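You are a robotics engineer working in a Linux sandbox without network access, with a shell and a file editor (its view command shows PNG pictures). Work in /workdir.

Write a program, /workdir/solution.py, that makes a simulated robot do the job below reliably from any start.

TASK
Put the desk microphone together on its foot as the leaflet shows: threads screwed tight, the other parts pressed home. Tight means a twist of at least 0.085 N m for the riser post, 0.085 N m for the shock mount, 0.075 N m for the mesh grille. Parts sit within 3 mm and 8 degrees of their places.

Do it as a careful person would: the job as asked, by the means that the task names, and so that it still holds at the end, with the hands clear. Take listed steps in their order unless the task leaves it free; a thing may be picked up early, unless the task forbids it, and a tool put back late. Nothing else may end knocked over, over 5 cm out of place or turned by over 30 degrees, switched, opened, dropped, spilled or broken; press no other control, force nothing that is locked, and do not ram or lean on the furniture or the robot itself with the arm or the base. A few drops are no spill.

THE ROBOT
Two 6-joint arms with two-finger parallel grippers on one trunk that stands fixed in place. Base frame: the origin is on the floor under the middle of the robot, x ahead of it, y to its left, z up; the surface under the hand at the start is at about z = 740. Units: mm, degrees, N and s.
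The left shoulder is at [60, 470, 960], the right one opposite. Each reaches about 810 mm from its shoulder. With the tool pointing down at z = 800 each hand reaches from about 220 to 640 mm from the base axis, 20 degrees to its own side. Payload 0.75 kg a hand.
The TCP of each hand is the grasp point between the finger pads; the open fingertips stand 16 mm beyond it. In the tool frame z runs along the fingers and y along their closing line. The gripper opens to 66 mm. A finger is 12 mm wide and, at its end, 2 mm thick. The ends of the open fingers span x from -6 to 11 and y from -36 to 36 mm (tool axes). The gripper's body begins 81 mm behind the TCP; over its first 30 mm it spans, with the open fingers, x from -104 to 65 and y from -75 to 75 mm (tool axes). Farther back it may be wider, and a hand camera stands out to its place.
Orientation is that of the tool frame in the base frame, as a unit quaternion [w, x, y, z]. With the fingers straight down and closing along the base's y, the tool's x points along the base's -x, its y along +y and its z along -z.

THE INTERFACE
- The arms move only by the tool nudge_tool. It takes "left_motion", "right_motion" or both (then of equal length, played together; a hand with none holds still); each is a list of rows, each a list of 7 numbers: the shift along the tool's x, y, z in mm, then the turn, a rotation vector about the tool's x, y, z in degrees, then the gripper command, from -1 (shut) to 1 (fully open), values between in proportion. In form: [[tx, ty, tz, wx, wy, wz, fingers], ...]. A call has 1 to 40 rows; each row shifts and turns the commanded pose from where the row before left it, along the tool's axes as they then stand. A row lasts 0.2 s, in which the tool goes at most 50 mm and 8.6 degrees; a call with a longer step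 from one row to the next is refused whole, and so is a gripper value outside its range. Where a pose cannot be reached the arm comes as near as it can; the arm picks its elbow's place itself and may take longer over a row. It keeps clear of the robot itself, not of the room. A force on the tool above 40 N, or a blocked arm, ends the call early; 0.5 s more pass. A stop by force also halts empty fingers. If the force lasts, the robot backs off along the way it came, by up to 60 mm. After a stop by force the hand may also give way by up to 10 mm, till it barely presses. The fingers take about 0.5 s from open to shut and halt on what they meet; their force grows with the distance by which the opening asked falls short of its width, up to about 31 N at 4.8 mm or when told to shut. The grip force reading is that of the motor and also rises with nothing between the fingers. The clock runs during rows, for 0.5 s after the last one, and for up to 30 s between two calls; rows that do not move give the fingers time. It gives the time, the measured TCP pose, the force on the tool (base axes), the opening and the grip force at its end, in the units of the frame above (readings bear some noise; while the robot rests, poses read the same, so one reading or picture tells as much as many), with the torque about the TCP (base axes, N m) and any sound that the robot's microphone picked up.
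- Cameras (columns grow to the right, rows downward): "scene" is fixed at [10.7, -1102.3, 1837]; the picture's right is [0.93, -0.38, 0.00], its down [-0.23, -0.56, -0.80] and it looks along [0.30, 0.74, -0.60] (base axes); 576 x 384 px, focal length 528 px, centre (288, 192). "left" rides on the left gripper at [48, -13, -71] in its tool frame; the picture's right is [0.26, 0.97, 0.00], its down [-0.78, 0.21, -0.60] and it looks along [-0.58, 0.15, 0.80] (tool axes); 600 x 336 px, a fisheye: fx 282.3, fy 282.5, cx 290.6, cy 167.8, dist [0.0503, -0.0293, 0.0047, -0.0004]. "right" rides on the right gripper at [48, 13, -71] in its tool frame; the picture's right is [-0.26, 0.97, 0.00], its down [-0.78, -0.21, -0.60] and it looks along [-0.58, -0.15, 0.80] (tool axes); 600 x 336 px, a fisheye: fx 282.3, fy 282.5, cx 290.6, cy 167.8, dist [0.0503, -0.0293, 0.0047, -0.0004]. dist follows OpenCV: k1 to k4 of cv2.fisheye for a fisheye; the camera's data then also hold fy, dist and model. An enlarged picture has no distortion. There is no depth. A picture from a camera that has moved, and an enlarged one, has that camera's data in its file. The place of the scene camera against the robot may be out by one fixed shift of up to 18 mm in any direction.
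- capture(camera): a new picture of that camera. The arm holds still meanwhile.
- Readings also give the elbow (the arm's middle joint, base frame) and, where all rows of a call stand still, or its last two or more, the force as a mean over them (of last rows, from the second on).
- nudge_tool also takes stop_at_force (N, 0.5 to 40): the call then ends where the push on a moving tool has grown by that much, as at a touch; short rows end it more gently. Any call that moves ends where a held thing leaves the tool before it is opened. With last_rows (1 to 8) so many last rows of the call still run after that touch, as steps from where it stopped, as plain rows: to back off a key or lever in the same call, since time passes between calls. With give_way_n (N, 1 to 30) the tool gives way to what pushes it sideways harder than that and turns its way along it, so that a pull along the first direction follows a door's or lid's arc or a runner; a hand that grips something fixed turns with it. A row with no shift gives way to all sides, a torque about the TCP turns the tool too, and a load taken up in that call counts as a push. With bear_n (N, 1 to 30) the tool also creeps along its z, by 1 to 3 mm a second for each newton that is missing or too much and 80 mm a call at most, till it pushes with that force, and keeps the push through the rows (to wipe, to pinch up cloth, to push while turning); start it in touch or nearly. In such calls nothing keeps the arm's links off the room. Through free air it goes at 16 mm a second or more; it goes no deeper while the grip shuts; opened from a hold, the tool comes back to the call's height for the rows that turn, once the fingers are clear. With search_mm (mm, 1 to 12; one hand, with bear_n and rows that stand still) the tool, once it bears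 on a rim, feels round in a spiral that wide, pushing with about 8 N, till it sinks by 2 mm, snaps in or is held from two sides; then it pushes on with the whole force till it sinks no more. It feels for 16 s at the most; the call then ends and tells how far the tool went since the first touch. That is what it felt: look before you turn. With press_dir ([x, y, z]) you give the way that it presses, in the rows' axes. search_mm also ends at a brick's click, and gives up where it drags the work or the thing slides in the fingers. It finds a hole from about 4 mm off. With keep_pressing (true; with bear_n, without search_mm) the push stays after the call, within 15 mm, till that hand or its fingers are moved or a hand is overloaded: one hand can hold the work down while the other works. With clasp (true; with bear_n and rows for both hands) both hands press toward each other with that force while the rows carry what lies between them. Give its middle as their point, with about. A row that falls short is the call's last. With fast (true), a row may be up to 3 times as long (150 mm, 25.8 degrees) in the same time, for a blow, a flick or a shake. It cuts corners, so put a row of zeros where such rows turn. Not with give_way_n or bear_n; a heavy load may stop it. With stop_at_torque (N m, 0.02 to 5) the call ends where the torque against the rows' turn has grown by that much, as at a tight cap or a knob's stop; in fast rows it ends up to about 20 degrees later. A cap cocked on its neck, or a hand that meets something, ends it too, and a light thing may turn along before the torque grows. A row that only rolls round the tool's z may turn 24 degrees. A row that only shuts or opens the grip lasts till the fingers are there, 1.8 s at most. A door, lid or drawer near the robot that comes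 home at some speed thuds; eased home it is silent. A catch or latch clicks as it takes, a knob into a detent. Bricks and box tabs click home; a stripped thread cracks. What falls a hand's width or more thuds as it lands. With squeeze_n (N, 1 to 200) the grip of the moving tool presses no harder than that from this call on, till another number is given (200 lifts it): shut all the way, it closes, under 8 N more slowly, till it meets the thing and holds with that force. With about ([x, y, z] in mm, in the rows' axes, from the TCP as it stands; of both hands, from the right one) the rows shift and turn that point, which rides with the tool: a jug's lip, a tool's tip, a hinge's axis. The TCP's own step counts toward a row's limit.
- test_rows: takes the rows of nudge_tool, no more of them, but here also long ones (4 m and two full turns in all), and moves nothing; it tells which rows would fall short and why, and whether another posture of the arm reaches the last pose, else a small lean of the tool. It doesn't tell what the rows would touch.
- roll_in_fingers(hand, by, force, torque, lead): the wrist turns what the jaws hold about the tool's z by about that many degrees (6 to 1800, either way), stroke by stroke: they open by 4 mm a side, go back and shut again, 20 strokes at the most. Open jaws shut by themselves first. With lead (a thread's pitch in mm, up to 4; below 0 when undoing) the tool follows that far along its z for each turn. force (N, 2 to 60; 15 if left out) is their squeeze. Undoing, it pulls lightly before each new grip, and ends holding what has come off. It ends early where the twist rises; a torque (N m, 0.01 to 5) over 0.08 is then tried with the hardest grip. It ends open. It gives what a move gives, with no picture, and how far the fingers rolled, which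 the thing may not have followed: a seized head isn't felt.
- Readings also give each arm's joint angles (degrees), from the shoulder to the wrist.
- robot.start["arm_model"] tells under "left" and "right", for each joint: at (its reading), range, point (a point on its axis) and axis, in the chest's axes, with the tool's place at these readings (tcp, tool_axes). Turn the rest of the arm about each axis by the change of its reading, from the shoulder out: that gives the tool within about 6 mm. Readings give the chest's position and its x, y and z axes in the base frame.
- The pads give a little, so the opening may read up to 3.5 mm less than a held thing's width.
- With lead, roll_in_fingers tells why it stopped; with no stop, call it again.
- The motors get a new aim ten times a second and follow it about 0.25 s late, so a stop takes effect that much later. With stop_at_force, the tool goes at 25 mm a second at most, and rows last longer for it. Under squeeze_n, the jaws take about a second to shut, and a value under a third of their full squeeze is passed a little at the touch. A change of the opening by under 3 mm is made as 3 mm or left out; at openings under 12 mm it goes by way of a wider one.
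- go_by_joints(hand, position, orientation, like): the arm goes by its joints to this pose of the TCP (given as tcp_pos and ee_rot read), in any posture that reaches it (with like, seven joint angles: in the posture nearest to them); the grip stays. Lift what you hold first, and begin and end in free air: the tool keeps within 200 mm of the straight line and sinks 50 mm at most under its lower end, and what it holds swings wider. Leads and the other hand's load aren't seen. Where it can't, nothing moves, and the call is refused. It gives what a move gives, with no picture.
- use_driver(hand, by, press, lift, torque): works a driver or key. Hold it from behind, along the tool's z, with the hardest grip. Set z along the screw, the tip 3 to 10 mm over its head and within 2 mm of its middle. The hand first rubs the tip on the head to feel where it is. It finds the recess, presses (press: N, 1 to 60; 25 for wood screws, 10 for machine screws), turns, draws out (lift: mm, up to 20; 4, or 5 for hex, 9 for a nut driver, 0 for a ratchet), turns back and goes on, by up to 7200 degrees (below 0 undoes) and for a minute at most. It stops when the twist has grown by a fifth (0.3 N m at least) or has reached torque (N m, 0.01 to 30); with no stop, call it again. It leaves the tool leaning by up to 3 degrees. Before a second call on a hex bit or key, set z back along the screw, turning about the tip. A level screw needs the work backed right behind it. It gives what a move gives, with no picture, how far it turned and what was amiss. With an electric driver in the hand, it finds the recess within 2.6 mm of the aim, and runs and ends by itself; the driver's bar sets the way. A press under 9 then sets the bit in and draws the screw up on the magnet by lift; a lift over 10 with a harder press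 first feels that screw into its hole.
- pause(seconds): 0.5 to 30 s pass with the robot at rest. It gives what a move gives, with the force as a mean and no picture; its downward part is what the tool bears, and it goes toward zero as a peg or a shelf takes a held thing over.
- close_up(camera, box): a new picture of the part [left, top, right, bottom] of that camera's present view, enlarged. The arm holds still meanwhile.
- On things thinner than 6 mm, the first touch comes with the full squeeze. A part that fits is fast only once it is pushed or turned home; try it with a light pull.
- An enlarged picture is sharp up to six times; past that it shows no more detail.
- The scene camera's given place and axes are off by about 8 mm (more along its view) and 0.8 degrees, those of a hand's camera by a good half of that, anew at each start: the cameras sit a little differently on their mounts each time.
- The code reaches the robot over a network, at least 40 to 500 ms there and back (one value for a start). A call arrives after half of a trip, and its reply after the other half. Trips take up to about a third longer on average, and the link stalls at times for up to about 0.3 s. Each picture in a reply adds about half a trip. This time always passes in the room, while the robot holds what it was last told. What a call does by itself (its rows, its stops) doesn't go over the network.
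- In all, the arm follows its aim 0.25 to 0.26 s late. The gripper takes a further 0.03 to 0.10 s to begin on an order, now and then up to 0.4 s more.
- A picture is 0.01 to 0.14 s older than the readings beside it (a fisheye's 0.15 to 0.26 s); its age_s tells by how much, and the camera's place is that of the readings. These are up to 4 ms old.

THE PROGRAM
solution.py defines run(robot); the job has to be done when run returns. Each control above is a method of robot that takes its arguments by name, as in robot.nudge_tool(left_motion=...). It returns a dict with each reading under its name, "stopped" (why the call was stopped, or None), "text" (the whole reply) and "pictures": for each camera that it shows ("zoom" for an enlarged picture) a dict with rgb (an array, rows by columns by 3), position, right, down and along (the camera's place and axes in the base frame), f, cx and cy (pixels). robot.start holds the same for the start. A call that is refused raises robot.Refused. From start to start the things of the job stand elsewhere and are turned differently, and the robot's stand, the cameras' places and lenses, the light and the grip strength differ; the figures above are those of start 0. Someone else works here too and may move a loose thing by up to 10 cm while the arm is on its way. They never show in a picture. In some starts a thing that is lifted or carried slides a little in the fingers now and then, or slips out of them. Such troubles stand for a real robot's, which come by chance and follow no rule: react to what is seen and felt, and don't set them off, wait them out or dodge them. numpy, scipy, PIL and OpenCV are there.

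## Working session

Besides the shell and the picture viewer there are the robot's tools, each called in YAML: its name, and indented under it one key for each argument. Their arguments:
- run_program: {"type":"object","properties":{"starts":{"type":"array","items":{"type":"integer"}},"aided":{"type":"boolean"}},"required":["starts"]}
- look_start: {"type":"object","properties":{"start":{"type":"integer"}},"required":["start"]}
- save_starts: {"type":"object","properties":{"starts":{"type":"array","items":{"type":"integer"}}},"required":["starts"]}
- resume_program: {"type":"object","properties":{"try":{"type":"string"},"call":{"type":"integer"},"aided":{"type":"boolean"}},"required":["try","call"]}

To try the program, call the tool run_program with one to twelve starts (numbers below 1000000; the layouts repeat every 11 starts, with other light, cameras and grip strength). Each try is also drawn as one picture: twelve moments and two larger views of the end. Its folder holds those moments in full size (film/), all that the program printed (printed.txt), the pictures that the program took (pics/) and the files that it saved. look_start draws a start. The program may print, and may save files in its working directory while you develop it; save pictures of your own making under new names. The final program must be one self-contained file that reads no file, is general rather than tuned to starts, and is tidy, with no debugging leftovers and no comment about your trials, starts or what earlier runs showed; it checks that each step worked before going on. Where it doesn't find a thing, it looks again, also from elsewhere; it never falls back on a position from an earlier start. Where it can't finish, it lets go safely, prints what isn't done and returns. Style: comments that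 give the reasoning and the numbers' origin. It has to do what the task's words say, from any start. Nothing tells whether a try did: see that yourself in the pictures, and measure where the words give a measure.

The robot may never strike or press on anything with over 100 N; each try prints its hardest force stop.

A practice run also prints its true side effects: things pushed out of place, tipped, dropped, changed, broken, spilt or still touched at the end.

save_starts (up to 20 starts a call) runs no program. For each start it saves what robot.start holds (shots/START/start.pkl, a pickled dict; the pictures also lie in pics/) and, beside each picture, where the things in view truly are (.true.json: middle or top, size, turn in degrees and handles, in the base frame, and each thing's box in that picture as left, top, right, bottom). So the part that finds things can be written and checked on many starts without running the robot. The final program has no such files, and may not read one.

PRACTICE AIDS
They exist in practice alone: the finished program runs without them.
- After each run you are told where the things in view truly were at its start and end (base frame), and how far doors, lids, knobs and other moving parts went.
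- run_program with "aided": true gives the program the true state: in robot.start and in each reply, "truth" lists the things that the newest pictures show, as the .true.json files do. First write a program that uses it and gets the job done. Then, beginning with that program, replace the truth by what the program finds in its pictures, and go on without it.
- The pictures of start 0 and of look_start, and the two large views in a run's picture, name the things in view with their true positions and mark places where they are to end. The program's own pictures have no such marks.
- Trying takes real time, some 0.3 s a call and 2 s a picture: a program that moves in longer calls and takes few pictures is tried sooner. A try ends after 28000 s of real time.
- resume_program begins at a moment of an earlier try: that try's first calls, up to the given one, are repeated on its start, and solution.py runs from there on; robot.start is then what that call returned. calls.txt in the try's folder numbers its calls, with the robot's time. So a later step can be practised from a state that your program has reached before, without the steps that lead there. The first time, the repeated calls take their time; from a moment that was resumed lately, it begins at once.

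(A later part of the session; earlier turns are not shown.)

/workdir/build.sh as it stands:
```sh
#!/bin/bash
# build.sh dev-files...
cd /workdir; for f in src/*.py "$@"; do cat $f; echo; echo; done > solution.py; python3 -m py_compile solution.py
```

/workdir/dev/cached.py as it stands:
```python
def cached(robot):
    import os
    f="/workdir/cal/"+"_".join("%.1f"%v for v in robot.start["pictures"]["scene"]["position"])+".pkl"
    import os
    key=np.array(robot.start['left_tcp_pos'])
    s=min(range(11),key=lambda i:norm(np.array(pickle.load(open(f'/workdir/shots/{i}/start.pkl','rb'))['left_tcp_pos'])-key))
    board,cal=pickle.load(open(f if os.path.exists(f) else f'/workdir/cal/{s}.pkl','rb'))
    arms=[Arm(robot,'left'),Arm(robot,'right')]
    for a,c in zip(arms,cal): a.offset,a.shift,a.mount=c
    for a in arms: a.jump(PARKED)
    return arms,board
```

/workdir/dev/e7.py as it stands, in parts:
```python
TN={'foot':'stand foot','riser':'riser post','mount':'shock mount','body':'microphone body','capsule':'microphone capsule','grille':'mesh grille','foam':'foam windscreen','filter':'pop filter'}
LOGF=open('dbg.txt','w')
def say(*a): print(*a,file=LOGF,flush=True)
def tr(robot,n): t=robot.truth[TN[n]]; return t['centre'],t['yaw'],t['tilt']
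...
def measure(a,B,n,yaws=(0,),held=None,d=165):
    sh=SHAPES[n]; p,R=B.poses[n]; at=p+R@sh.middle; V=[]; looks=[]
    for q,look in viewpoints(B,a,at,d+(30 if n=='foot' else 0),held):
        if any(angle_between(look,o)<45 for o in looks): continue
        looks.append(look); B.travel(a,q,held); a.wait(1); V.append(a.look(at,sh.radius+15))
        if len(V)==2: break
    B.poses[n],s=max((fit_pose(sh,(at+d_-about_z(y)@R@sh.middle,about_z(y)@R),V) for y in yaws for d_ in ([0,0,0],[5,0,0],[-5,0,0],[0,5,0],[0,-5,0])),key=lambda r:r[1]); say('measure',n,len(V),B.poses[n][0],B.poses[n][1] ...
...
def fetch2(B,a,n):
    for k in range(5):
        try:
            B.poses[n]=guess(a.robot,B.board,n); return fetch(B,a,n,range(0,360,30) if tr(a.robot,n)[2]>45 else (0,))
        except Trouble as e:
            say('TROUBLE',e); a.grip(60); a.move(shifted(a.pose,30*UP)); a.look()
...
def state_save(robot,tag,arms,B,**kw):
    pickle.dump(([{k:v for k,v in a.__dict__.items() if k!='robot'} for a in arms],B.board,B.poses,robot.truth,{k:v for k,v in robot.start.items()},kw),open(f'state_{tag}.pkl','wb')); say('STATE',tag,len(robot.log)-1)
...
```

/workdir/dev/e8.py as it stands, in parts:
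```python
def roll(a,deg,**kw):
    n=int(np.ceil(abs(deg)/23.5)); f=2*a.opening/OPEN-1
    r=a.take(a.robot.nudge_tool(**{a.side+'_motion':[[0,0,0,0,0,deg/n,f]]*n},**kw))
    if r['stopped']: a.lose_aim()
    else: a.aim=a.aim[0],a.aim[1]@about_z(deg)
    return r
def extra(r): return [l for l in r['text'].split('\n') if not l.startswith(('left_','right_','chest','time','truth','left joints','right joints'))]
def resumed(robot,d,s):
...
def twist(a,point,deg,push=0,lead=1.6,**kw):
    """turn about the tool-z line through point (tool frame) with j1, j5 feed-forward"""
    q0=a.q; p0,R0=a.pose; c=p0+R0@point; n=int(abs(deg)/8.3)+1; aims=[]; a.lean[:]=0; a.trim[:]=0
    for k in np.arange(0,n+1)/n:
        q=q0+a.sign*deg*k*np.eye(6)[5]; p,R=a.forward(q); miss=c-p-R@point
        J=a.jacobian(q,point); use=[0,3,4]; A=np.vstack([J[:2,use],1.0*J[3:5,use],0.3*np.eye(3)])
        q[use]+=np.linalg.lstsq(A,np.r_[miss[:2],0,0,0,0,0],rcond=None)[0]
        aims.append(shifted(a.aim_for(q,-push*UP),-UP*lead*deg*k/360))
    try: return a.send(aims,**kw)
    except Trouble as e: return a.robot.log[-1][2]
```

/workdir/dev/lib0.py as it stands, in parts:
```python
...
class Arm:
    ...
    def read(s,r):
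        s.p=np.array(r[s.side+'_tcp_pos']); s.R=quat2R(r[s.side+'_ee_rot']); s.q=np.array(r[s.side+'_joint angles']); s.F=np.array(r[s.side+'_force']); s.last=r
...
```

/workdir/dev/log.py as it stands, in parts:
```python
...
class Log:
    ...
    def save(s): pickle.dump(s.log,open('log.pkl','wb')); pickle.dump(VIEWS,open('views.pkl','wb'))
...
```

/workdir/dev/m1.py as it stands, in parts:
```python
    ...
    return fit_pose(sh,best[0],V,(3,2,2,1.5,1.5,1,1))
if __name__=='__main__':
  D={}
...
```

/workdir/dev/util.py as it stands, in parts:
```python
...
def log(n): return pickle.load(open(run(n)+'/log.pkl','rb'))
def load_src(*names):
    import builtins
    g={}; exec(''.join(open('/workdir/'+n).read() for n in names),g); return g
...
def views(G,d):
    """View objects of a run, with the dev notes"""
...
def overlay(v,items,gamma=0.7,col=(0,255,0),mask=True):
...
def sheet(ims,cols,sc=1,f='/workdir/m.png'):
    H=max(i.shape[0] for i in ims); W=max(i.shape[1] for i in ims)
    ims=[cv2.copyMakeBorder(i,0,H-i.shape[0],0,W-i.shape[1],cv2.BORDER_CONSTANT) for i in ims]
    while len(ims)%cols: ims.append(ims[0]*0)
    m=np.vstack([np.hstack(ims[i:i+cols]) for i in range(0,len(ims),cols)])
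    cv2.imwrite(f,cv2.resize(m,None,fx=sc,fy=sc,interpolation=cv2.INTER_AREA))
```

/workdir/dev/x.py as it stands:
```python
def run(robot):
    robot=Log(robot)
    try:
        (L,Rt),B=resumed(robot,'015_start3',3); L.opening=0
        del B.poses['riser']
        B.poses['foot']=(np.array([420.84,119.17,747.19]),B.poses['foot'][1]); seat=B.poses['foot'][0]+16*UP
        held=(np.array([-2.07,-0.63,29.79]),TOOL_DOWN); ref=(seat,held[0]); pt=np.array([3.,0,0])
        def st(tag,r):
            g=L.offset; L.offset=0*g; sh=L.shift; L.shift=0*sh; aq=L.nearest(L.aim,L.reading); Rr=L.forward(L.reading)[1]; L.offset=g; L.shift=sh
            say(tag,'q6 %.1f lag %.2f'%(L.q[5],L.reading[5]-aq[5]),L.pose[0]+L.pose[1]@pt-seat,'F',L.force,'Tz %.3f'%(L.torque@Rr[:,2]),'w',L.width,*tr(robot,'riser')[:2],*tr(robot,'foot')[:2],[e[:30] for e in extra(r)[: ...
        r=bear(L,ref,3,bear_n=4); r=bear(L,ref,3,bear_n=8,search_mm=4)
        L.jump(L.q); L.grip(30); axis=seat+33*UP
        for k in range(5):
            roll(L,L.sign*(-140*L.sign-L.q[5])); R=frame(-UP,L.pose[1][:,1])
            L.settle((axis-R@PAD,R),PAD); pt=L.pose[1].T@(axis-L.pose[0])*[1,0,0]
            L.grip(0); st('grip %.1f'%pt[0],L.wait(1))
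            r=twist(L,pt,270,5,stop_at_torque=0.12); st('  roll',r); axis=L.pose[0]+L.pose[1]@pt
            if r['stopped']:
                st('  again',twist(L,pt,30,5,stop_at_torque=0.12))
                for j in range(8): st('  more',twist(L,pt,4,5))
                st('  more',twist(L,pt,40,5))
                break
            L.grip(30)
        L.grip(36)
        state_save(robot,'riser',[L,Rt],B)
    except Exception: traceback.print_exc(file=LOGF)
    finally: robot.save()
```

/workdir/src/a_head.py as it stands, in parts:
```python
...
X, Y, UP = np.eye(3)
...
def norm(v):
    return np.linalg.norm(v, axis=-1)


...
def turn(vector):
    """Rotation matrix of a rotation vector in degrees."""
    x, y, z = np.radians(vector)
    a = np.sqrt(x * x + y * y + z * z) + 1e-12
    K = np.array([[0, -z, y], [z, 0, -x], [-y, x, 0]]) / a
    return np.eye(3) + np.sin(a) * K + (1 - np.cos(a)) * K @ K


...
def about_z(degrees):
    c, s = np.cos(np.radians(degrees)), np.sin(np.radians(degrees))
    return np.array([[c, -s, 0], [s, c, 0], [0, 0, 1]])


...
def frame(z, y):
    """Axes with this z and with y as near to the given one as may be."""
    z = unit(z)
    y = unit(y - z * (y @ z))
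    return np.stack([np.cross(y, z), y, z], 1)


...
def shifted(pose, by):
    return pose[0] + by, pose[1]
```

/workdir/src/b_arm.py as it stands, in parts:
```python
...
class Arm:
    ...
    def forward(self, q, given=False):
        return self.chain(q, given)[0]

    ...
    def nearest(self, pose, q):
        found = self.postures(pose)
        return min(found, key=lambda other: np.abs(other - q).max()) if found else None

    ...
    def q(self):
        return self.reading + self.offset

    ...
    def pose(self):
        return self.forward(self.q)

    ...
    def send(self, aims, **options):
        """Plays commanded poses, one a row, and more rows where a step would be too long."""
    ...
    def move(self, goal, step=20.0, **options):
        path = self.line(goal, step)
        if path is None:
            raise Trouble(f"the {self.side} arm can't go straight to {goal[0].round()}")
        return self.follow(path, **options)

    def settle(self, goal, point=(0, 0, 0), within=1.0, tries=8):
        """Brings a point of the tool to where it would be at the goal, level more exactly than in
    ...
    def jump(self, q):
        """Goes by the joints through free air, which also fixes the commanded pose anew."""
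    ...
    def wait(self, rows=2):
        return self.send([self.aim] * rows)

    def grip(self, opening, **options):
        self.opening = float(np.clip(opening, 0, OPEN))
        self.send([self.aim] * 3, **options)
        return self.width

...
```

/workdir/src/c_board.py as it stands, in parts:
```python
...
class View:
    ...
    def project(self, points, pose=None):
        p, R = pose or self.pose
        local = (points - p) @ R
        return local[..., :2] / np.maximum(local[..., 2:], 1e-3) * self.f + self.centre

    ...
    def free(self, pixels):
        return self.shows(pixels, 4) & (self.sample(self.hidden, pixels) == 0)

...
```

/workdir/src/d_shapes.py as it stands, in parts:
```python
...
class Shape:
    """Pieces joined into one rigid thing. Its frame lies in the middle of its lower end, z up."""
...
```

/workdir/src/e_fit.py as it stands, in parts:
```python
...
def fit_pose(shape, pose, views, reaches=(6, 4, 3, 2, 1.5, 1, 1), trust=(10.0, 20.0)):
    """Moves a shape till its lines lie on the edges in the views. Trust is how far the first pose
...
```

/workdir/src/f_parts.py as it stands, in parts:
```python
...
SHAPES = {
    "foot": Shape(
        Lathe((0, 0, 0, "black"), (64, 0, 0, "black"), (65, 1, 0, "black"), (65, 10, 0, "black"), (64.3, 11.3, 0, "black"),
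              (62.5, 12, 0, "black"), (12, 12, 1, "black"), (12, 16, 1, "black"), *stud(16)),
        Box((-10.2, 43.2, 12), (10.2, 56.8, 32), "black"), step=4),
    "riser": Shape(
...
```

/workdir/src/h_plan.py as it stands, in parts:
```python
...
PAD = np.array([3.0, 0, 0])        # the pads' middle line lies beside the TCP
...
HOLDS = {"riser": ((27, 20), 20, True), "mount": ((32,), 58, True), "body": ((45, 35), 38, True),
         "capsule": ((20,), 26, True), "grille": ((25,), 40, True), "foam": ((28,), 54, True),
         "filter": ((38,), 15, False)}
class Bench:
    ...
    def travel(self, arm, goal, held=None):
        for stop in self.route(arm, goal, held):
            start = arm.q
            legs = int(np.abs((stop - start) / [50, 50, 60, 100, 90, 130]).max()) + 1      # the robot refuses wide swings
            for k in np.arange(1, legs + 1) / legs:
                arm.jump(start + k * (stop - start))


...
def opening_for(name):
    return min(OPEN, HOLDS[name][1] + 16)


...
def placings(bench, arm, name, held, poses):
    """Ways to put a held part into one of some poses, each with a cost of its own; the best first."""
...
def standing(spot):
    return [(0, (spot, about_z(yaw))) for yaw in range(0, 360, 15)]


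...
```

resume_program:
  try: "015_start3"
  call: 86
  aided: true

```text
start 3: the program ran to its end; ended at 157 s after 21 calls; force stops 0; side effects: none; picture: runs/019_start3/film.png
truly, at the start (base frame, mm): stand foot middle [426.0, 118.0, 764.0], turned -172.0 degrees; riser post middle [512.0, 345.0, 758.0], turned -1.0 degrees; shock mount middle [397.0, 320.0, 767.0], turned 151.0 degrees; microphone body middle [619.0, 302.0, 767.0], turned 151.0 degrees; microphone capsule middle [503.0, 244.0, 763.0], turned 85.0 degrees; mesh grille middle [334.0, 19.0, 760.0], turned -156.0 degrees; foam windscreen middle [505.0, -43.0, 778.0], turned 19.0 degrees; pop filter middle [591.0, 7.0, 765.0], turned -1.0 degrees; beige project board middle [515.0, 126.0, 750.0], turned -91.0 degrees
truly, at the end (base frame, mm): stand foot middle [426.0, 118.0, 764.0], turned -172.0 degrees; riser post middle [426.0, 118.0, 796.0], turned 20.0 degrees; shock mount middle [397.0, 320.0, 767.0], turned 151.0 degrees; microphone body middle [617.0, 300.0, 767.0], turned -126.0 degrees; microphone capsule middle [503.0, 244.0, 763.0], turned 85.0 degrees; mesh grille middle [334.0, 19.0, 760.0], turned -156.0 degrees; foam windscreen middle [505.0, -43.0, 778.0], turned 19.0 degrees; pop filter middle [591.0, 7.0, 765.0], turned -1.0 degrees; beige project board middle [515.0, 126.0, 750.0], turned -91.0 degrees; microphone leaflet middle [792.0, 208.0, 873.0], turned -85.0 degrees
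```

```bash
cd /workdir && cat runs/019*/dbg.txt | cut -c1-200; tail -2 runs/019*/calls.txt
```

```text
  > ["left joints allow a turn about the tool's z of: [170.0, -170.0]"] None pos [-0.17 -0.64  9.02] F [ 1.12 -0.93  2.59] w 19.0
  > ["left joints allow a turn about the tool's z of: [170.0, -170.0]", 'the left tool went since the first touch: [0.0, 0.6, -1.2]'] None pos [ 0.64 -1.28  5.49] F [-0.28 -3.14 10.5 ] w 19.0
grip 3.2 q6 139.0 lag -0.11 [ 0.26 -0.01 31.53] F [-9.3   8.13  1.29] Tz 0.006 w 18.9 [426.0, 118.0, 797.0] 127.0 [426.0, 118.0, 764.0] -172.0 []
  roll q6 123.8 lag -0.00 [ 0.04 -0.08 31.53] F [-2.3  1.2  0. ] Tz 0.075 w 18.9 [426.0, 118.0, 797.0] 112.0 [426.0, 118.0, 764.0] -172.0 ['stopped in row 5 (left hand): ']
  again q6 94.9 lag 1.11 [-0.95  0.3  31.47] F [-0.4 -1.2  0.8] Tz -0.099 w 18.9 [426.0, 118.0, 796.0] 83.0 [426.0, 118.0, 764.0] -172.0 []
  more q6 91.9 lag 0.98 [-0.97  0.34 31.43] F [-3.5  2.8  1. ] Tz 0.009 w 18.9 [426.0, 118.0, 796.0] 80.0 [426.0, 118.0, 764.0] -172.0 []
  more q6 89.3 lag 1.41 [-1.08  0.38 31.41] F [ 1.6 -1.1  1.1] Tz -0.060 w 18.9 [426.0, 118.0, 796.0] 77.0 [426.0, 118.0, 764.0] -172.0 []
  more q6 86.7 lag 1.38 [-1.09  0.33 31.38] F [ 4.7 -4.8  3.2] Tz -0.107 w 18.9 [426.0, 118.0, 796.0] 74.0 [426.0, 118.0, 764.0] -172.0 []
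  more q6 84.0 lag 1.29 [-1.17  0.36 31.37] F [ 1.3 -2.   1.8] Tz -0.094 w 18.9 [426.0, 118.0, 796.0] 71.0 [426.0, 118.0, 764.0] -172.0 []
  more q6 81.2 lag 1.27 [-1.06  0.51 31.16] F [ 0.6 -1.3  2.2] Tz -0.101 w 18.9 [426.0, 118.0, 796.0] 68.0 [426.0, 118.0, 764.0] -172.0 []
  more q6 78.4 lag 1.17 [-1.16  0.58 31.14] F [ 1.2 -1.1  0.7] Tz -0.102 w 18.9 [426.0, 118.0, 796.0] 65.0 [426.0, 118.0, 764.0] -172.0 []
  more q6 75.8 lag 1.36 [-1.11  0.53 31.09] F [ 3.1 -3.   3.7] Tz -0.051 w 18.9 [426.0, 118.0, 796.0] 63.0 [426.0, 118.0, 764.0] -172.0 []
  more q6 73.2 lag 1.44 [-1.17  0.67 31.08] F [ 1.1 -1.   1. ] Tz -0.137 w 18.9 [426.0, 118.0, 796.0] 60.0 [426.0, 118.0, 764.0] -172.0 []
  more q6 34.1 lag 0.87 [-0.95  0.94 31.01] F [ 1.6 -1.1  2.1] Tz -0.020 w 18.9 [426.0, 118.0, 796.0] 20.0 [426.0, 118.0, 764.0] -172.0 []
STATE riser 21
106 155.9 s nudge_tool
107 157.3 s nudge_tool
```

```bash
cd /workdir && python3 - <<'E'
import pickle
L=pickle.load(open('runs/019_start3/log.pkl','rb'))
for n,kw,r in L:
    if r.get('stopped'):
        print(r['text'][-260:]); print([[round(x,2) for x in row] for row in kw['left_motion'][:6]], len(kw['left_motion']))
E
```

```text
 allow a turn about the tool's z of: [300.0, -50.0]
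chest position: [0.0, -0.0, 959.9]
chest axes: [[1.0, 0.0, 0.0], [0.0, 1.0, 0.0], [0.0, 0.0, 1.0]]
stopped in row 5 (left hand): the torque grew by the amount asked; the commanded pose is now the measured one
[[0.75, 0.77, -4.05, 0.2, 0.33, 0.17, -1.0], [0.01, -0.47, 0.03, 0.07, 0.06, 8.15, -1.0], [0.01, -0.46, 0.03, 0.09, 0.06, 8.15, -1.0], [0.01, -0.46, 0.02, 0.1, 0.05, 8.16, -1.0], [0.02, -0.46, 0.02, 0.12, 0.04, 8.16, -1.0], [0.02, -0.46, 0.02, 0.13, 0.03, 8.17, -1.0]] 34
```

```bash
cd /workdir && python3 - <<'E'
s=open('dev/e8.py').read()
s=s.replace("    try: return a.send(aims,**kw)","    if norm(aims[0][0]-a.aim[0])>1: a.send(aims[:1])\n    try: return a.send(aims[1:],**kw)")
open('dev/e8.py','w').write(s)
s=open('dev/x.py').read()
s=s.replace("range(5):","range(6):").replace("            if r['stopped']:\n","            if r['stopped'] and k>=3:\n")
open('dev/x.py','w').write(s)
E
./build.sh dev/log.py dev/cached.py dev/e7.py dev/e8.py dev/x.py
```

```text
(no output)
```

resume_program:
  try: "015_start3"
  call: 86
  aided: true

```text
start 3: the program ran to its end; ended at 219 s after 46 calls; force stops 0; side effects: guest riser is still touched; picture: runs/020_start3/film.png
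truly, at the start (base frame, mm): stand foot middle [426.0, 118.0, 764.0], turned -172.0 degrees; riser post middle [512.0, 345.0, 758.0], turned -1.0 degrees; shock mount middle [397.0, 320.0, 767.0], turned 151.0 degrees; microphone body middle [619.0, 302.0, 767.0], turned 151.0 degrees; microphone capsule middle [503.0, 244.0, 763.0], turned 85.0 degrees; mesh grille middle [334.0, 19.0, 760.0], turned -156.0 degrees; foam windscreen middle [505.0, -43.0, 778.0], turned 19.0 degrees; pop filter middle [591.0, 7.0, 765.0], turned -1.0 degrees; beige project board middle [515.0, 126.0, 750.0], turned -91.0 degrees
truly, at the end (base frame, mm): stand foot middle [424.0, 118.0, 764.0], turned -174.0 degrees; riser post middle [424.0, 118.0, 792.0], turned 128.0 degrees; shock mount middle [397.0, 320.0, 767.0], turned 151.0 degrees; microphone body middle [617.0, 300.0, 767.0], turned -126.0 degrees; microphone capsule middle [503.0, 244.0, 763.0], turned 85.0 degrees; mesh grille middle [334.0, 19.0, 760.0], turned -156.0 degrees; foam windscreen middle [505.0, -43.0, 778.0], turned 19.0 degrees; pop filter middle [591.0, 7.0, 765.0], turned -1.0 degrees; beige project board middle [515.0, 126.0, 750.0], turned -91.0 degrees; microphone leaflet middle [792.0, 208.0, 873.0], turned -85.0 degrees
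```

```bash
cd /workdir && cat runs/020*/dbg.txt | cut -c1-200; tail -2 runs/020*/calls.txt
```

```text
  > ["left joints allow a turn about the tool's z of: [170.0, -170.0]"] None pos [-0.16 -0.65  8.5 ] F [ 1.1  -0.91  2.58] w 19.0
  > ["left joints allow a turn about the tool's z of: [170.0, -170.0]", 'the left tool went since the first touch: [-0.1, 0.7, -1.3]'] None pos [ 0.58 -1.09  5.34] F [-0.48 -3.11 10.53] w 19.0
grip 3.6 q6 139.1 lag 0.05 [ 0.28  0.01 33.01] F [-3.9   3.25  5.27] Tz 0.009 w 18.9 [426.0, 118.0, 797.0] 127.0 [426.0, 118.0, 764.0] -172.0 []
  roll q6 -130.5 lag 0.35 [ 0.82  0.61 32.01] F [-0.9  3.3  0.2] Tz -0.062 w 18.9 [426.0, 118.0, 796.0] -144.0 [426.0, 118.0, 764.0] -172.0 []
grip 3.0 q6 138.2 lag 0.19 [ 0.21  0.25 32.81] F [-7.98  6.66  0.  ] Tz 0.012 w 18.9 [426.0, 118.0, 796.0] -143.0 [426.0, 118.0, 764.0] -172.0 []
  roll q6 -131.3 lag 0.51 [ 0.36  0.6  31.82] F [-1.6  1.6  0.3] Tz -0.045 w 18.9 [426.0, 118.0, 794.0] -55.0 [426.0, 118.0, 764.0] -172.0 []
grip 3.2 q6 138.8 lag -0.18 [ 0.03  0.55 32.45] F [ 1.52 -2.43 -0.46] Tz -0.024 w 18.9 [426.0, 118.0, 794.0] -54.0 [426.0, 118.0, 764.0] -172.0 []
  roll q6 -130.5 lag 0.67 [-0.93  0.7  31.18] F [-7.8  7.1 -0.6] Tz -0.089 w 18.9 [425.0, 118.0, 793.0] 35.0 [425.0, 118.0, 764.0] -173.0 []
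grip 2.5 q6 139.0 lag -0.14 [-1.13  0.86 31.06] F [ 2.3  -3.52 -3.8 ] Tz 0.002 w 18.9 [425.0, 118.0, 793.0] 35.0 [425.0, 118.0, 764.0] -173.0 []
  roll q6 -123.0 lag -0.00 [-1.9   1.11 30.06] F [-4.1  2.9  0.1] Tz 0.263 w 18.9 [424.0, 118.0, 792.0] 132.0 [424.0, 118.0, 764.0] -174.0 ['stopped in row 33 (left hand):']
  again q6 -129.5 lag -0.00 [-1.65  1.14 29.96] F [ 1.1 -0.6  0. ] Tz 0.210 w 19.0 [424.0, 118.0, 792.0] 133.0 [424.0, 118.0, 764.0] -174.0 ['stopped in row 3 (left hand): ']
  more q6 -131.3 lag 2.14 [-1.68  1.06 29.96] F [-0.1  0.   2.7] Tz -0.172 w 19.0 [424.0, 118.0, 792.0] 131.0 [424.0, 118.0, 764.0] -174.0 []
  more q6 -133.0 lag 2.39 [-1.55  1.08 29.86] F [ 2.2 -2.5  5.4] Tz -0.155 w 19.0 [424.0, 118.0, 792.0] 129.0 [424.0, 118.0, 764.0] -174.0 []
  more q6 -134.4 lag 2.55 [-1.54  1.01 29.86] F [ 6.8 -6.1  5. ] Tz -0.216 w 19.0 [424.0, 118.0, 792.0] 128.0 [424.0, 118.0, 764.0] -174.0 []
  more q6 -136.0 lag 2.40 [-1.44  1.05 29.74] F [ 3.  -3.1  5.2] Tz -0.227 w 19.0 [424.0, 118.0, 792.0] 128.0 [424.0, 118.0, 764.0] -174.0 []
  more q6 -138.0 lag 1.99 [-1.28  0.76 29.76] F [-0.6 -0.8  3. ] Tz -0.175 w 19.0 [424.0, 118.0, 792.0] 128.0 [424.0, 118.0, 764.0] -174.0 []
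  more q6 -139.6 lag 2.39 [-1.15  0.69 29.55] F [ 6.9 -5.2  7.9] Tz -0.229 w 19.0 [424.0, 118.0, 792.0] 128.0 [424.0, 118.0, 764.0] -174.0 []
  more q6 -141.4 lag 2.22 [-1.07  0.71 29.57] F [ 3.3 -2.2  4.6] Tz -0.220 w 19.0 [424.0, 118.0, 792.0] 128.0 [424.0, 118.0, 764.0] -174.0 []
  more q6 -143.0 lag 2.40 [-1.06  0.65 29.46] F [ 6.9 -6.1  7.1] Tz -0.248 w 19.0 [424.0, 118.0, 792.0] 128.0 [424.0, 118.0, 764.0] -174.0 []
Traceback (most recent call last):
  File "solution.py", line 1188, in run
    st('  more',twist(L,pt,40,5))
    ~~^^^^^^^^^^^^^^^^^^^^^^^^^^^
  File "solution.py", line 1177, in st
    say(tag,'q6 %.1f lag %.2f'%(L.q[5],L.reading[5]-aq[5]),L.pose[0]+L.pose[1]@pt-seat,'F',L.force,'Tz %.3f'%(L.torque@Rr[:,2]),'w',L.width,*tr(robot,'riser')[:2],*tr(robot,'foot')[:2],[e[:30] for e i
                                                    ~~^^^
TypeError: 'NoneType' object is not subscriptable
131 217.7 s nudge_tool
132 219.3 s nudge_tool
```

```bash
cd /workdir && cat >> dev/e8.py <<'E'
import copy
SEATS={'riser':18,'mount':60,'body':78,'capsule':138,'grille':140,'foam':140}
ENTRY={'riser':10,'mount':10,'body':14,'capsule':10,'grille':8,'foam':45}
def stack(names):
    P=list(SHAPES['foot'].pieces)
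    for n in names:
        for p in SHAPES[n].pieces: p=copy.copy(p); p.place=(SEATS[n]*UP,np.eye(3)); P.append(p)
    return Shape(*P,step=3)
def tz(a):
    return a.torque@a.forward(a.reading,True)[1][:,2]
def status(a,tag,n,ref,pt,r=None):
    robot=a.robot; r=r or robot.log[-1][2]
    say(tag,'q6 %.1f'%a.q[5],a.pose[0]+a.pose[1]@pt-ref,'F',a.force,'Tz %.2f'%tz(a),'w',a.width,*tr(robot,n),'foot',*tr(robot,'foot')[:2],[e[:70] for e in extra(r)[:3]])
def screw(a,n,axis,sq):
    w=HOLDS[n][1]; tot=0
    for k in range(9):
        a.grip(min(66,w+10)); roll(a,a.sign*(-140*a.sign-a.q[5])); R=frame(-UP,a.pose[1][:,1])
        a.settle((axis-R@PAD,R),PAD); pt=a.pose[1].T@(axis-a.pose[0])*[1,0,0]
        a.grip(0,squeeze_n=sq); a.wait(3); q0=a.q[5]
        r=twist(a,pt,260,5,stop_at_torque=0.1); tot+=abs(a.q[5]-q0); status(a,'stroke %d'%tot,n,axis,pt); axis=a.pose[0]+a.pose[1]@pt
        if r['stopped']:
            twist(a,pt,18,5); a.wait(3); A=a.q[5],tz(a); status(a,' on',n,axis,pt); a.grip(min(66,w+10)); a.wait(2); say(' twist',a.q[5]-A[0],tz(a)-A[1],*tr(a.robot,n))
            if tz(a)-A[1]>0.1: break
    a.grip(min(66,w+12),squeeze_n=200)
def insert(a,B,n,held,done):
    foot=B.poses['foot']; seat=foot[0]+SEATS[n]*UP; top=max(ENTRY[n],SHAPES['foot'].middle[2]*2-SEATS[n])
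    plan=next(placings(B,a,n,held,standing(seat+(top+5)*UP))); g=shifted(plan.pose,-(top+5)*UP)
    B.travel(a,a.nearest(shifted(g,(top+35)*UP),plan.q),(n,held)); h=shifted(g,(ENTRY[n]+4)*UP)
    a.move(shifted(g,(top+4)*UP),step=6); a.settle(shifted(g,(top+4)*UP),held[0]); a.move(h,step=5); say('hover',a.settle(h,held[0]),a.q)
    state_save(a.robot,'hover_'+n,ARMS,B,held=held,g=g,seat=seat)
    return g,seat
E
cat > dev/x.py <<'E'
def run(robot):
    global ARMS
    robot=Log(robot)
    try:
        ARMS,B=resumed(robot,'015_start3',3); L=ARMS[0]; L.opening=0; L.jump(L.q); L.grip(36); L.move(shifted(L.pose,60*UP))
        del B.poses['riser']; done=['riser']
        for n in ('mount','body'):
            SHAPES['foot']=stack(done); f=robot.truth[TN['foot']]
            B.poses['foot']=np.array([f['centre'][0]-5,f['centre'][1]+1,747.5]),about_z(f['yaw']+180)
            measure(L,B,'foot'); say(tr(robot,'foot')); B.poses['foot']=B.poses['foot'][0],frame(UP,B.poses['foot'][1][:,1])
            held=fetch2(B,L,n); g,seat=insert(L,B,n,held,done); pt=held[0]
            for d in (ENTRY[n]-2,ENTRY[n]-6,ENTRY[n]-10):
                L.move(shifted(g,d*UP),step=2,free=False); status(L,'down %d'%d,n,seat,pt)
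            if n=='mount':
                L.jump(L.q); screw(L,n,L.pose[0]+L.pose[1]@(pt*[1,1,0]),11)
            else:
                for d in (0,-3,-6,-9,-12):
                    L.move(shifted(g,d*UP),step=2,free=False,rest=2); status(L,'down %d'%d,n,seat,pt)
                L.jump(L.q); L.grip(opening_for(n))
            L.move(shifted(L.pose,50*UP)); done.append(n); state_save(robot,'done_'+n,ARMS,B)
    except Exception: traceback.print_exc(file=LOGF)
    finally: robot.save()
E
./build.sh dev/log.py dev/cached.py dev/e7.py dev/e8.py dev/x.py
```

```text
(no output)
```

resume_program:
  try: "020_start3"
  call: 131
  aided: true

```text
start 3: the program ran to its end; ended at 549 s after 221 calls; force stops 0; side effects: none; picture: runs/021_start3/film.png
truly, at the start (base frame, mm): stand foot middle [426.0, 118.0, 764.0], turned -172.0 degrees; riser post middle [512.0, 345.0, 758.0], turned -1.0 degrees; shock mount middle [397.0, 320.0, 767.0], turned 151.0 degrees; microphone body middle [619.0, 302.0, 767.0], turned 151.0 degrees; microphone capsule middle [503.0, 244.0, 763.0], turned 85.0 degrees; mesh grille middle [334.0, 19.0, 760.0], turned -156.0 degrees; foam windscreen middle [505.0, -43.0, 778.0], turned 19.0 degrees; pop filter middle [591.0, 7.0, 765.0], turned -1.0 degrees; beige project board middle [515.0, 126.0, 750.0], turned -91.0 degrees
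truly, at the end (base frame, mm): stand foot middle [422.0, 117.0, 764.0], turned -177.0 degrees; riser post middle [422.0, 117.0, 792.0], turned 125.0 degrees; shock mount middle [422.0, 117.0, 825.0], turned 132.0 degrees; microphone body middle [422.0, 117.0, 859.0], turned 84.0 degrees; microphone capsule middle [503.0, 244.0, 763.0], turned 85.0 degrees; mesh grille middle [334.0, 19.0, 760.0], turned -156.0 degrees; foam windscreen middle [505.0, -43.0, 778.0], turned 19.0 degrees; pop filter middle [591.0, 7.0, 765.0], turned -1.0 degrees; beige project board middle [515.0, 126.0, 750.0], turned -91.0 degrees; microphone leaflet middle [792.0, 208.0, 873.0], turned -85.0 degrees
```

```bash
cd /workdir && cat runs/021*/dbg.txt | cut -c1-220
```

```text
measure foot 2 [418.98 119.36 746.85] [0.01 0.01 1.  ] 0.48
([424.0, 118.0, 764.0], -174.0, 0)
measure mount 2 [391.22 320.3  748.07] [-0.01  0.01  1.  ] 0.77
axial [ 24.42  22.33 117.94   0.15  38.93  -4.7 ]
settle [-0.68  0.38 -0.67]
at [1.87 0.14 2.3 ] [ 0.7 -1.4  4. ]
width 55.9 [-2.53  1.02  4.04]
inhand [-2.08  0.79 33.33] [ 0. -0. -1.] -> [-1.27  1.1  34.92] [-0.02 -0.04 -1.  ] 0.57 56.3
hover [-0.06  0.71 -0.61] [43.54 34.76 78.03  2.48 65.95 -2.25]
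STATE hover_mount 42
down 8 q6 -2.7 [ 0.56  0.04 10.39] F [ 2.2 -3.5 12.9] Tz 0.01 w 56.3 [424.0, 119.0, 837.0] 136.0 3 foot [425.0, 118.0, 764.0] -174.0 []
down 4 q6 -2.6 [-0.36 -0.82  4.75] F [ 1.8 -3.   4.3] Tz 0.04 w 56.3 [424.0, 118.0, 832.0] 136.0 3 foot [425.0, 118.0, 764.0] -174.0 []
down 0 q6 -2.6 [ 0.32 -1.18  3.82] F [ 0.7 -1.8 10.9] Tz 0.04 w 56.3 [424.0, 118.0, 831.0] 136.0 3 foot [425.0, 118.0, 764.0] -174.0 []
stroke 259 q6 -118.7 [-0.41 -0.06 -0.75] F [-0.6  2.2  3.1] Tz -0.04 w 55.8 [425.0, 118.0, 829.0] -122.0 0 foot [425.0, 118.0, 764.0] -174.0 []
stroke 519 q6 -120.6 [-0.39  0.14  0.28] F [-3.7  3.3  0.6] Tz -0.07 w 57.1 [425.0, 118.0, 828.0] -22.0 0 foot [424.0, 118.0, 764.0] -174.0 []
stroke 779 q6 -121.1 [-0.46  0.04 -0.38] F [-4.  4.  1.] Tz -0.03 w 57.1 [424.0, 118.0, 827.0] 79.0 0 foot [424.0, 118.0, 764.0] -174.0 []
stroke 1038 q6 -121.0 [-0.29  0.13 -0.39] F [-8.8  7.8 -0.1] Tz -0.02 w 55.4 [423.0, 118.0, 826.0] 179.0 0 foot [423.0, 118.0, 764.0] -175.0 []
stroke 1083 q6 93.5 [-2.5  -0.46  0.34] F [-2.5  3.1 -0.5] Tz 0.23 w 57.1 [421.0, 117.0, 825.0] 134.0 0 foot [421.0, 117.0, 764.0] -177.0 ['stopped in row 7 (left hand): the torque grew by the amount asked; the']
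 on q6 77.6 [ 0.79  0.54 -0.18] F [ 3.97 -3.43  2.98] Tz -0.18 w 56.8 [421.0, 117.0, 825.0] 132.0 0 foot [421.0, 117.0, 764.0] -177.0 []
 twist -0.9960292862174356 0.21064729434704982 [421.0, 117.0, 825.0] 132.0 0
STATE done_mount 93
measure foot 2 [416.62 118.49 746.54] [ 0.   -0.01  1.  ] 0.42
([421.0, 117.0, 764.0], -177.0, 0)
measure body 2 [583.21 323.71 765.92] [ 0.81 -0.58  0.01] 0.66
lay [ 16.56  45.87  78.39   2.37  34.3  -21.91] [335. 300. 740.] 0.1
settle [-0.53  0.48 -0.36]
at [0.52 0.08 0.22] [-11.    3.1   3.4]
width 36.7 [-9.59  3.82  3.63]
inhand [35.97  0.16 -8.01] [-0.94 -0.    0.34] -> [35.76 -0.59 -7.79] [-0.94  0.    0.34] 0.66 36.7
down [ 1.47 -1.51  1.2 ] [-1.7  0.6  6.2]
([343.0, 300.0, 759.0], 29.0, 90)
measure body 2 [354.04 269.67 758.14] [-0.5   0.87  0.01] 0.71
stand [ 16.11  20.65 147.67 -58.55 -28.3   17.08] [335. 300. 740.] 0.1
settle [-0.1   0.3   1.26]
at [ 2.27 -1.37  1.31] [-3.8  1.3  6. ]
width 36.7 [-4.52  2.85  5.4 ]
inhand [-35.4    1.25  29.97] [ 0.81 -0.   -0.58] -> [-36.25   0.59  28.95] [ 0.82 -0.02 -0.57] 0.75 36.7
TROUBLE the left arm can't change its posture: it found no way there; nothing moved
measure body 2 [372.44 228.13 757.86] [-0.91 -0.42  0.01] 0.59
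stand [ 61.87  32.58 115.58 -50.92  48.51 125.13] [335. 300. 740.] 0.3
settle [-0.04  0.49  0.54]
at [-0.46 -0.34  0.46] [-1.1 -1.8  3.6]
width 37.1 [-0.75 -1.9   5.92]
inhand [-33.38  -0.48  29.31] [ 0.81  0.   -0.59] -> [-34.63  -0.22  29.79] [ 0.81 -0.01 -0.58] 0.78 37.1
down [ 0.09 -0.03  0.71] [-3.3  3.8  3.9]
([343.0, 299.0, 775.0], 99.0, 0)
measure body 2 [335.69 298.68 739.67] [0. 0. 1.] 0.58
axial [ 31.95  17.21 125.97   0.16  36.84  -4.24]
settle [-0.29  0.42  1.02]
at [-0.35 -0.07  0.11] [ 2.6 -1.8  5. ]
width 36.9 [-0.14  0.06  7.04]
inhand [ 0.04 -0.27 48.8 ] [ 0.  0. -1.] -> [-0.61 -0.33 48.61] [ 0.01 -0.01 -1.  ] 0.72 36.9
hover [ 0.7  -0.65 -0.84] [44.44 33.37 73.22  0.42 73.93 -6.39]
STATE hover_body 209
down 12 q6 -6.3 [ 0.6  -1.66 14.27] F [-0.4  1.   1. ] Tz 0.00 w 36.9 [422.0, 116.0, 874.0] 84.0 0 foot [421.0, 117.0, 764.0] -177.0 []
down 8 q6 -6.2 [ 0.76 -1.64 10.97] F [ 2.9 -1.9  4.2] Tz -0.00 w 36.9 [422.0, 116.0, 871.0] 84.0 0 foot [421.0, 117.0, 764.0] -177.0 []
down 4 q6 -6.5 [ 0.98 -1.49 10.44] F [ 0.4  0.5 12.1] Tz 0.01 w 36.9 [422.0, 116.0, 871.0] 83.0 0 foot [421.0, 117.0, 764.0] -177.0 []
down 0 q6 -6.5 [ 0.23 -1.11  3.46] F [ 0.37 -0.73 12.93] Tz 0.00 w 36.9 [422.0, 117.0, 864.0] 83.0 0 foot [421.0, 117.0, 764.0] -177.0 []
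down -3 q6 -6.6 [ 0.16 -0.77 -0.15] F [ 0.46 -1.96  2.79] Tz 0.01 w 36.9 [422.0, 117.0, 860.0] 83.0 0 foot [421.0, 117.0, 764.0] -177.0 []
down -6 q6 -6.6 [ 0.05 -0.37 -1.63] F [-4.26  3.65  4.26] Tz 0.03 w 36.9 [422.0, 117.0, 859.0] 83.0 0 foot [421.0, 117.0, 764.0] -177.0 []
down -9 q6 -6.6 [ 0.49 -1.   -1.83] F [-0.94 -0.21 11.32] Tz 0.02 w 36.9 [422.0, 117.0, 858.0] 83.0 0 foot [422.0, 117.0, 764.0] -177.0 []
down -12 q6 -6.6 [ 1.16 -1.99 -2.07] F [ 1.26 -2.91 17.5 ] Tz 0.04 w 36.9 [422.0, 116.0, 858.0] 83.0 1 foot [422.0, 117.0, 764.0] -177.0 []
STATE done_body 220
```

```bash
cd /workdir && python3 - <<'E'
import pickle,glob,re,collections
C=collections.Counter()
for f in glob.glob('runs/*/log.pkl'):
    for n,kw,r in pickle.load(open(f,'rb')):
        for l in r.get('text','').split('\n'):
            if not l.startswith(('left_','right_','chest','time','truth','left joints','right joints')): C[re.sub(r'-?[\d.]+','#',l)[:140]]+=1
for k,v in C.most_common(30): print(v,k)
L=pickle.load(open('runs/021_start3/log.pkl','rb'))
print(set(k for n,kw,r in L for k in r))
for i,(n,kw,r) in enumerate(L[140:165],140): print(i,n,r.get('left_joint angles'),r.get('left_tcp_pos'),r.get('left_gripper_width'))
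E
grep -n -i -E "refus" runs/021_start3/calls.txt; tail -3 runs/021_start3/calls.txt
```

```text
679 # times; it has an f, cx and cy of its own
22 stops so far: #, the hardest at # N
20 taken
14 stopped in row # (left hand): the torque grew by the amount asked; the commanded pose is now the measured one
5 the left tool went since the first touch: [#, #, #]
3 stopped in row # (left hand): the held thing left the tool; the commanded pose is now the measured one
3 fingers rolled: #
3 strokes: #
2 stops so far: #
2 stopped in row # (left hand): the arm was blocked; the commanded pose is now the measured one
2 left hand out of reach, approached as far as the arm can: row # (row #: the arm would meet the robot's body; short by # mm and # degrees)
2 stopped: the force on the tool changed by as much as was asked; the commanded pose is now the measured one
2 stopped in row # (left hand): the force on the tool passed its limit at # N (the readings are from after the stop); the commanded pose is no
1 stopped: the grip shut on nothing
1 left hand out of reach, approached as far as the arm can: row # (row #: joint # at its end (# is at the shoulder); short by # mm and # degre
1 stopped in row # (left hand): the force on the tool changed by as much as was asked; the commanded pose now lies on the row's line, as far a
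1 heard: thud
1 left hand would fall short: row # (row #: the arm is stretched; short by # mm and # degrees; no clear posture reaches the last pose from her
{'stopped in row 7 (left hand)', 'arm_model', '2.10 times; it has an f, cx and cy of its own', '3.27 times; it has an f, cx and cy of its own', '2.45 times; it has an f, cx and cy of its own', '3.22 times; it has an f, cx and cy of its own', "left joints allow a turn about the tool's z of", 'right_tcp_pos', 'left_finger_force', 'right_mean force', 'right_gripper_width', 'left_ee_rot', 'left_force', 'right_ft_torque', 'truth', '2.09 times; it has an f, cx and cy of its own', 'left_tcp_pos', 'right_finger_force', 'chest position', 'stopped', 'right_joint angles', '2.22 times; it has an f, cx and cy of its own', 'heard', '2.89 times; it has an f, cx and cy of its own', '1.93 times; it has an f, cx and cy of its own', 'right_force', 'time_s', 'left_ft_torque', 'left_mean force', 'text', 'right_ee_rot', 'pictures', 'left_gripper_width', '1.37 times; it has an f, cx and cy of its own', '2.13 times; it has an f, cx and cy of its own', '2.91 times; it has an f, cx and cy of its own', '2.95 times; it has an f, cx and cy of its own', '2.93 times; it has an f, cx and cy of its own', 'chest axes', 'right_elbow', '2.92 times; it has an f, cx and cy of its own', 'left_elbow', '2.15 times; it has an f, cx and cy of its own', 'left_joint angles'}
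140 go_by_joints [11.8, 13.3, 0.0, 118.9, -33.2, 31.3, 40.3] [480.0, 440.4, 857.4] 53.6
141 go_by_joints [10.2, -6.9, 0.0, 153.0, -87.1, -30.1, 38.8] [328.5, 320.1, 875.2] 53.6
142 go_by_joints [10.2, 5.4, 0.0, 153.2, -87.2, -30.3, 39.0] [302.5, 324.0, 815.3] 53.6
143 nudge_tool [10.2, 5.5, 0.0, 153.2, -87.2, -30.3, 39.0] [302.2, 324.0, 814.2] 53.6
144 nudge_tool [15.0, 15.6, 0.0, 150.3, -69.3, -30.4, 23.7] [313.3, 304.1, 783.7] 53.6
145 nudge_tool [14.7, 14.8, 0.0, 150.3, -69.0, -30.6, 23.2] [317.1, 304.5, 788.1] 53.6
146 nudge_tool [14.8, 15.6, 0.0, 150.3, -68.5, -30.8, 22.9] [315.8, 304.1, 785.0] 53.6
147 nudge_tool [17.2, 20.5, 0.0, 148.3, -61.3, -31.1, 17.0] [320.7, 294.5, 767.5] 53.6
148 nudge_tool [17.3, 20.6, 0.0, 148.1, -61.2, -31.1, 17.2] [321.3, 293.7, 767.6] 36.7
149 nudge_tool [17.4, 10.1, 0.0, 148.4, -79.1, -27.6, 37.3] [321.1, 292.7, 807.7] 36.7
150 nudge_tool [17.4, 10.1, 0.0, 148.4, -79.2, -27.6, 37.3] [321.0, 292.8, 807.7] 36.7
151 close_up None None None
152 go_by_joints [17.5, -1.7, 0.0, 148.4, -79.0, -27.4, 37.3] [345.2, 285.3, 872.6] 36.7
153 nudge_tool [17.5, -2.2, 0.0, 148.4, -79.0, -27.4, 37.4] [345.9, 285.3, 875.3] 59.8
154 nudge_tool [17.7, -8.9, 0.0, 146.9, -97.6, -26.8, 58.0] [341.6, 286.5, 902.2] 59.8
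155 close_up None None None
156 go_by_joints [56.9, 16.5, 0.0, 118.7, -28.6, 42.6, 37.1] [317.9, 192.8, 829.8] 59.8
157 nudge_tool [56.9, 16.6, 0.0, 118.6, -28.5, 42.7, 37.1] [317.7, 192.6, 829.8] 59.8
158 close_up None None None
159 go_by_joints [57.1, 4.7, 0.0, 118.5, -28.8, 42.9, 37.4] [328.3, 176.5, 910.2] 59.8
160 go_by_joints [27.2, 40.2, 0.0, 67.4, 20.9, 99.0, -31.3] [418.7, 206.8, 893.8] 59.8
161 go_by_joints [27.1, 52.2, 0.0, 67.1, 21.2, 99.2, -31.5] [398.8, 216.8, 805.0] 59.8
162 nudge_tool [27.1, 52.4, 0.0, 67.1, 21.2, 99.2, -31.5] [398.5, 216.6, 803.8] 59.8
163 close_up None None None
164 go_by_joints [27.2, 40.5, 0.0, 66.9, 21.1, 99.4, -31.5] [419.3, 205.6, 894.1] 59.8
349 546.1 s go_by_joints
350 547.5 s nudge_tool
351 549.1 s nudge_tool
```

```bash
cd /workdir && cat > /tmp/v.py <<'E'
import sys; sys.path.insert(0,'dev')
from util import *
G=load_src(*[f[len('/workdir/'):] for f in sorted(glob.glob('/workdir/src/*.py'))])
V=views(G,'runs/013_start12'); print(len(V),[v.rgb.shape[:2] for v in V][::4],[round(v.f) for v in V][::2])
sheet([overlay(v,[],1.0) for v in V[:8]+V[16:]],7,0.36)
E
python3 /tmp/v.py
```

```text
28 [(600, 600), (600, 600), (600, 600), (600, 600), (600, 600), (600, 600), (600, 600)] [386, 386, 386, 386, 386, 386, 386, 386, 386, 386, 386, 386, 386, 386]
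```

View /workdir/m.png

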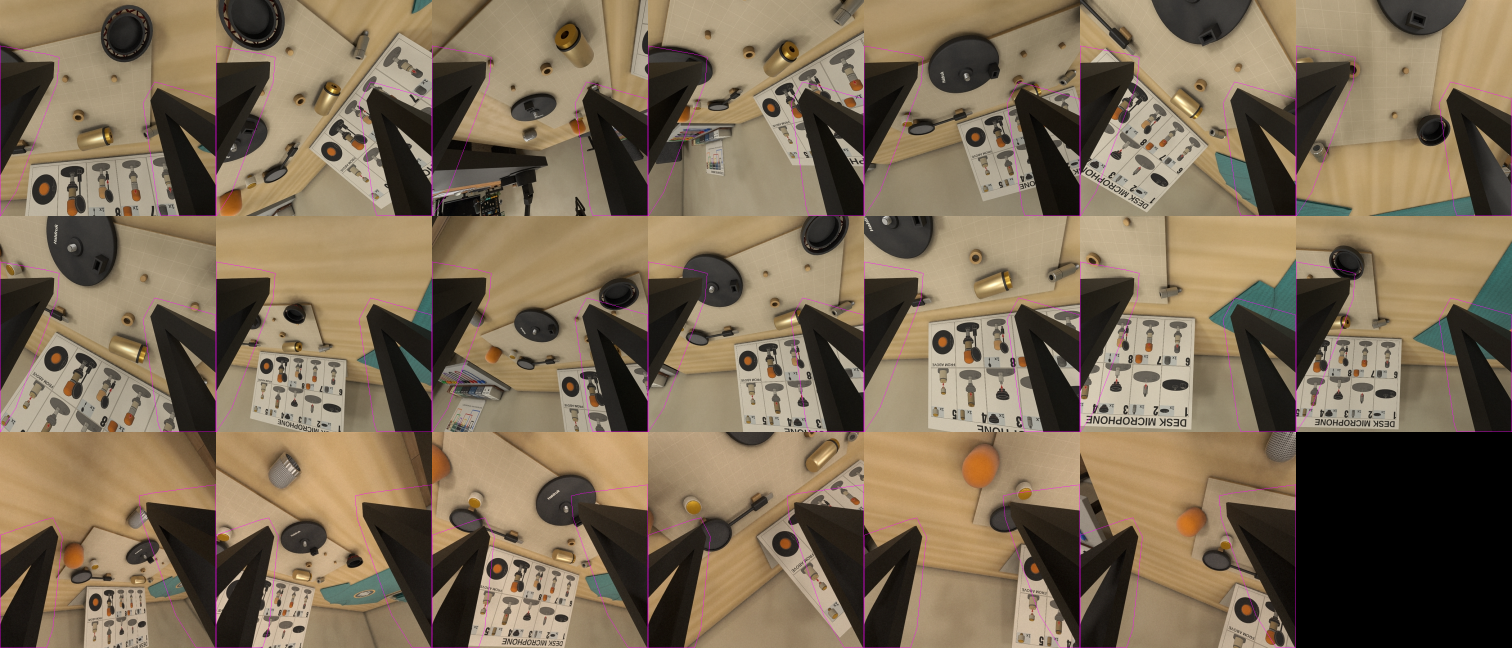

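```bash
cd /workdir && cat > dev/gt.py <<'E'
import sys; sys.path.insert(0,'/workdir/dev')
from util import *
np.set_printoptions(suppress=True,precision=2,linewidth=200)
def src(): 
    g=load_src(*[f[len('/workdir/'):] for f in sorted(glob.glob('/workdir/src/*.py'))]); g['say']=lambda *a:None; return g
TN={'foot':'stand foot','riser':'riser post','mount':'shock mount','body':'microphone body','capsule':'microphone capsule','grille':'mesh grille','foam':'foam windscreen','filter':'pop filter'}
def truths(d):
    L=pickle.load(open(d+'/log.pkl','rb')); T={}
    for n,kw,r in L:
        for t in r.get('truth') or []: T.setdefault(t['name'],[]).append(t)
    return T
if __name__=='__main__':
    G=src(); globals().update({k:v for k,v in G.items() if not k.startswith('__')}); out={}
    for s in range(11,22):
        d=f'runs/013_start{s}'; V=views(G,d); T=truths(d); board=pickle.load(open(d+'/cal.pkl','rb'))[0]
        off=np.r_[board[0][:2]-T['beige project board'][0]['centre'][:2],0]; out[s]={}; line=''
        for n in TN:
            a,t=T[TN[n]][0],T[TN[n]][-1]; moved=norm(np.subtract(a['centre'],t['centre']))>5; sh=SHAPES[n]; c=np.array(a['centre'])+off
            W=sorted([v for v in V if v.free(v.project(c)) and (c-v.pose[0])@v.pose[1][:,2]>50],key=lambda v:norm(v.pose[0]-c))[:5]
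            t=a
            if n=='foot': Rs=[about_z(t['yaw']+180)]
            elif n=='filter': Rs=[about_z(t['yaw'])@turn([90,0,0])]
            elif t['tilt']<20: Rs=[np.eye(3)]
            else: Rs=[about_z(t['yaw']+k)@turn([t['tilt'],0,0]) for k in (0,90,180,270)]
            P,sup=max((fit_pose(sh,(c-R@sh.middle,R),W) for R in Rs),key=lambda r:r[1])
            out[s][n]=P,sup,moved; line+=f" {n}:{sup:.2f}{'M' if moved else ''}({norm(P[0]+P[1]@sh.middle-c):.0f},{len(W)})"
        print(s,line,flush=True)
    pickle.dump(out,open('/workdir/dev/gt.pkl','wb'))
E
python3 dev/gt.py
```

```text
11  foot:0.58(1,5) riser:0.48(2,5) mount:0.36(1,5) body:0.70(1,5) capsule:0.65(1,5) grille:0.40(1,5) foam:0.55(1,5) filter:0.60(1,5)
12  foot:0.52(2,5) riser:0.58(3,5) mount:0.37(1,5) body:0.70(1,5) capsule:0.54(2,5) grille:0.42(3,5) foam:0.33(3,5) filter:0.50(1,5)
13  foot:0.46(1,5) riser:0.45(2,5) mount:0.66(2,5) body:0.63(1,5) capsule:0.52(0,5) grille:0.45(1,5) foam:0.50(3,5) filter:0.60(1,5)
14  foot:0.53(1,5) riser:0.45(2,5) mount:0.66(2,5) body:0.64(2,5) capsule:0.70(1,5) grille:0.40(3,5) foam:0.57(2,5) filter:0.52(1,5)
15  foot:0.58(1,5) riser:0.42(1,5) mount:0.72(1,5) body:0.62(1,5) capsule:0.64(1,5) grille:0.47(1,2) foam:0.63(1,5) filter:0.63(1,5)
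16  foot:0.58(1,5) riser:0.44(1,5) mount:0.70(1,5) body:0.66(0,5) capsule:0.51(0,5) grille:0.36(1,5) foam:0.48(2,5) filter:0.55(1,5)
17  foot:0.59(2,5) riser:0.39(1,5) mount:0.63(3,5) body:0.74(1,5) capsule:0.61(1,5) grille:0.43(2,5) foam:0.56(3,5) filter:0.60(2,5)
18  foot:0.46(1,5) riser:0.15(2,5) mount:0.69(1,5) body:0.62(1,5) capsule:0.59(1,5) grille:0.42(1,5) foam:0.58(1,5) filter:0.56(1,5)
19  foot:0.56(1,5) riser:0.50(1,4) mount:0.67(0,5) body:0.68(1,5) capsule:0.56(0,5) grille:0.31(1,5) foam:0.49(1,4) filter:0.60(1,5)
20  foot:0.42(2,5) riser:0.35(1,5) mount:0.58(1,5) body:0.53(3,5) capsule:0.64(1,5) grille:0.49(1,5) foam:0.42(1,5) filter:0.57(0,5)
21  foot:0.44(1,5) riser:0.41(2,5) mount:0.60(2,5) body:0.66(1,5) capsule:0.66(1,5) grille:0.44(1,5) foam:0.62(2,5) filter:0.57(2,5)
```

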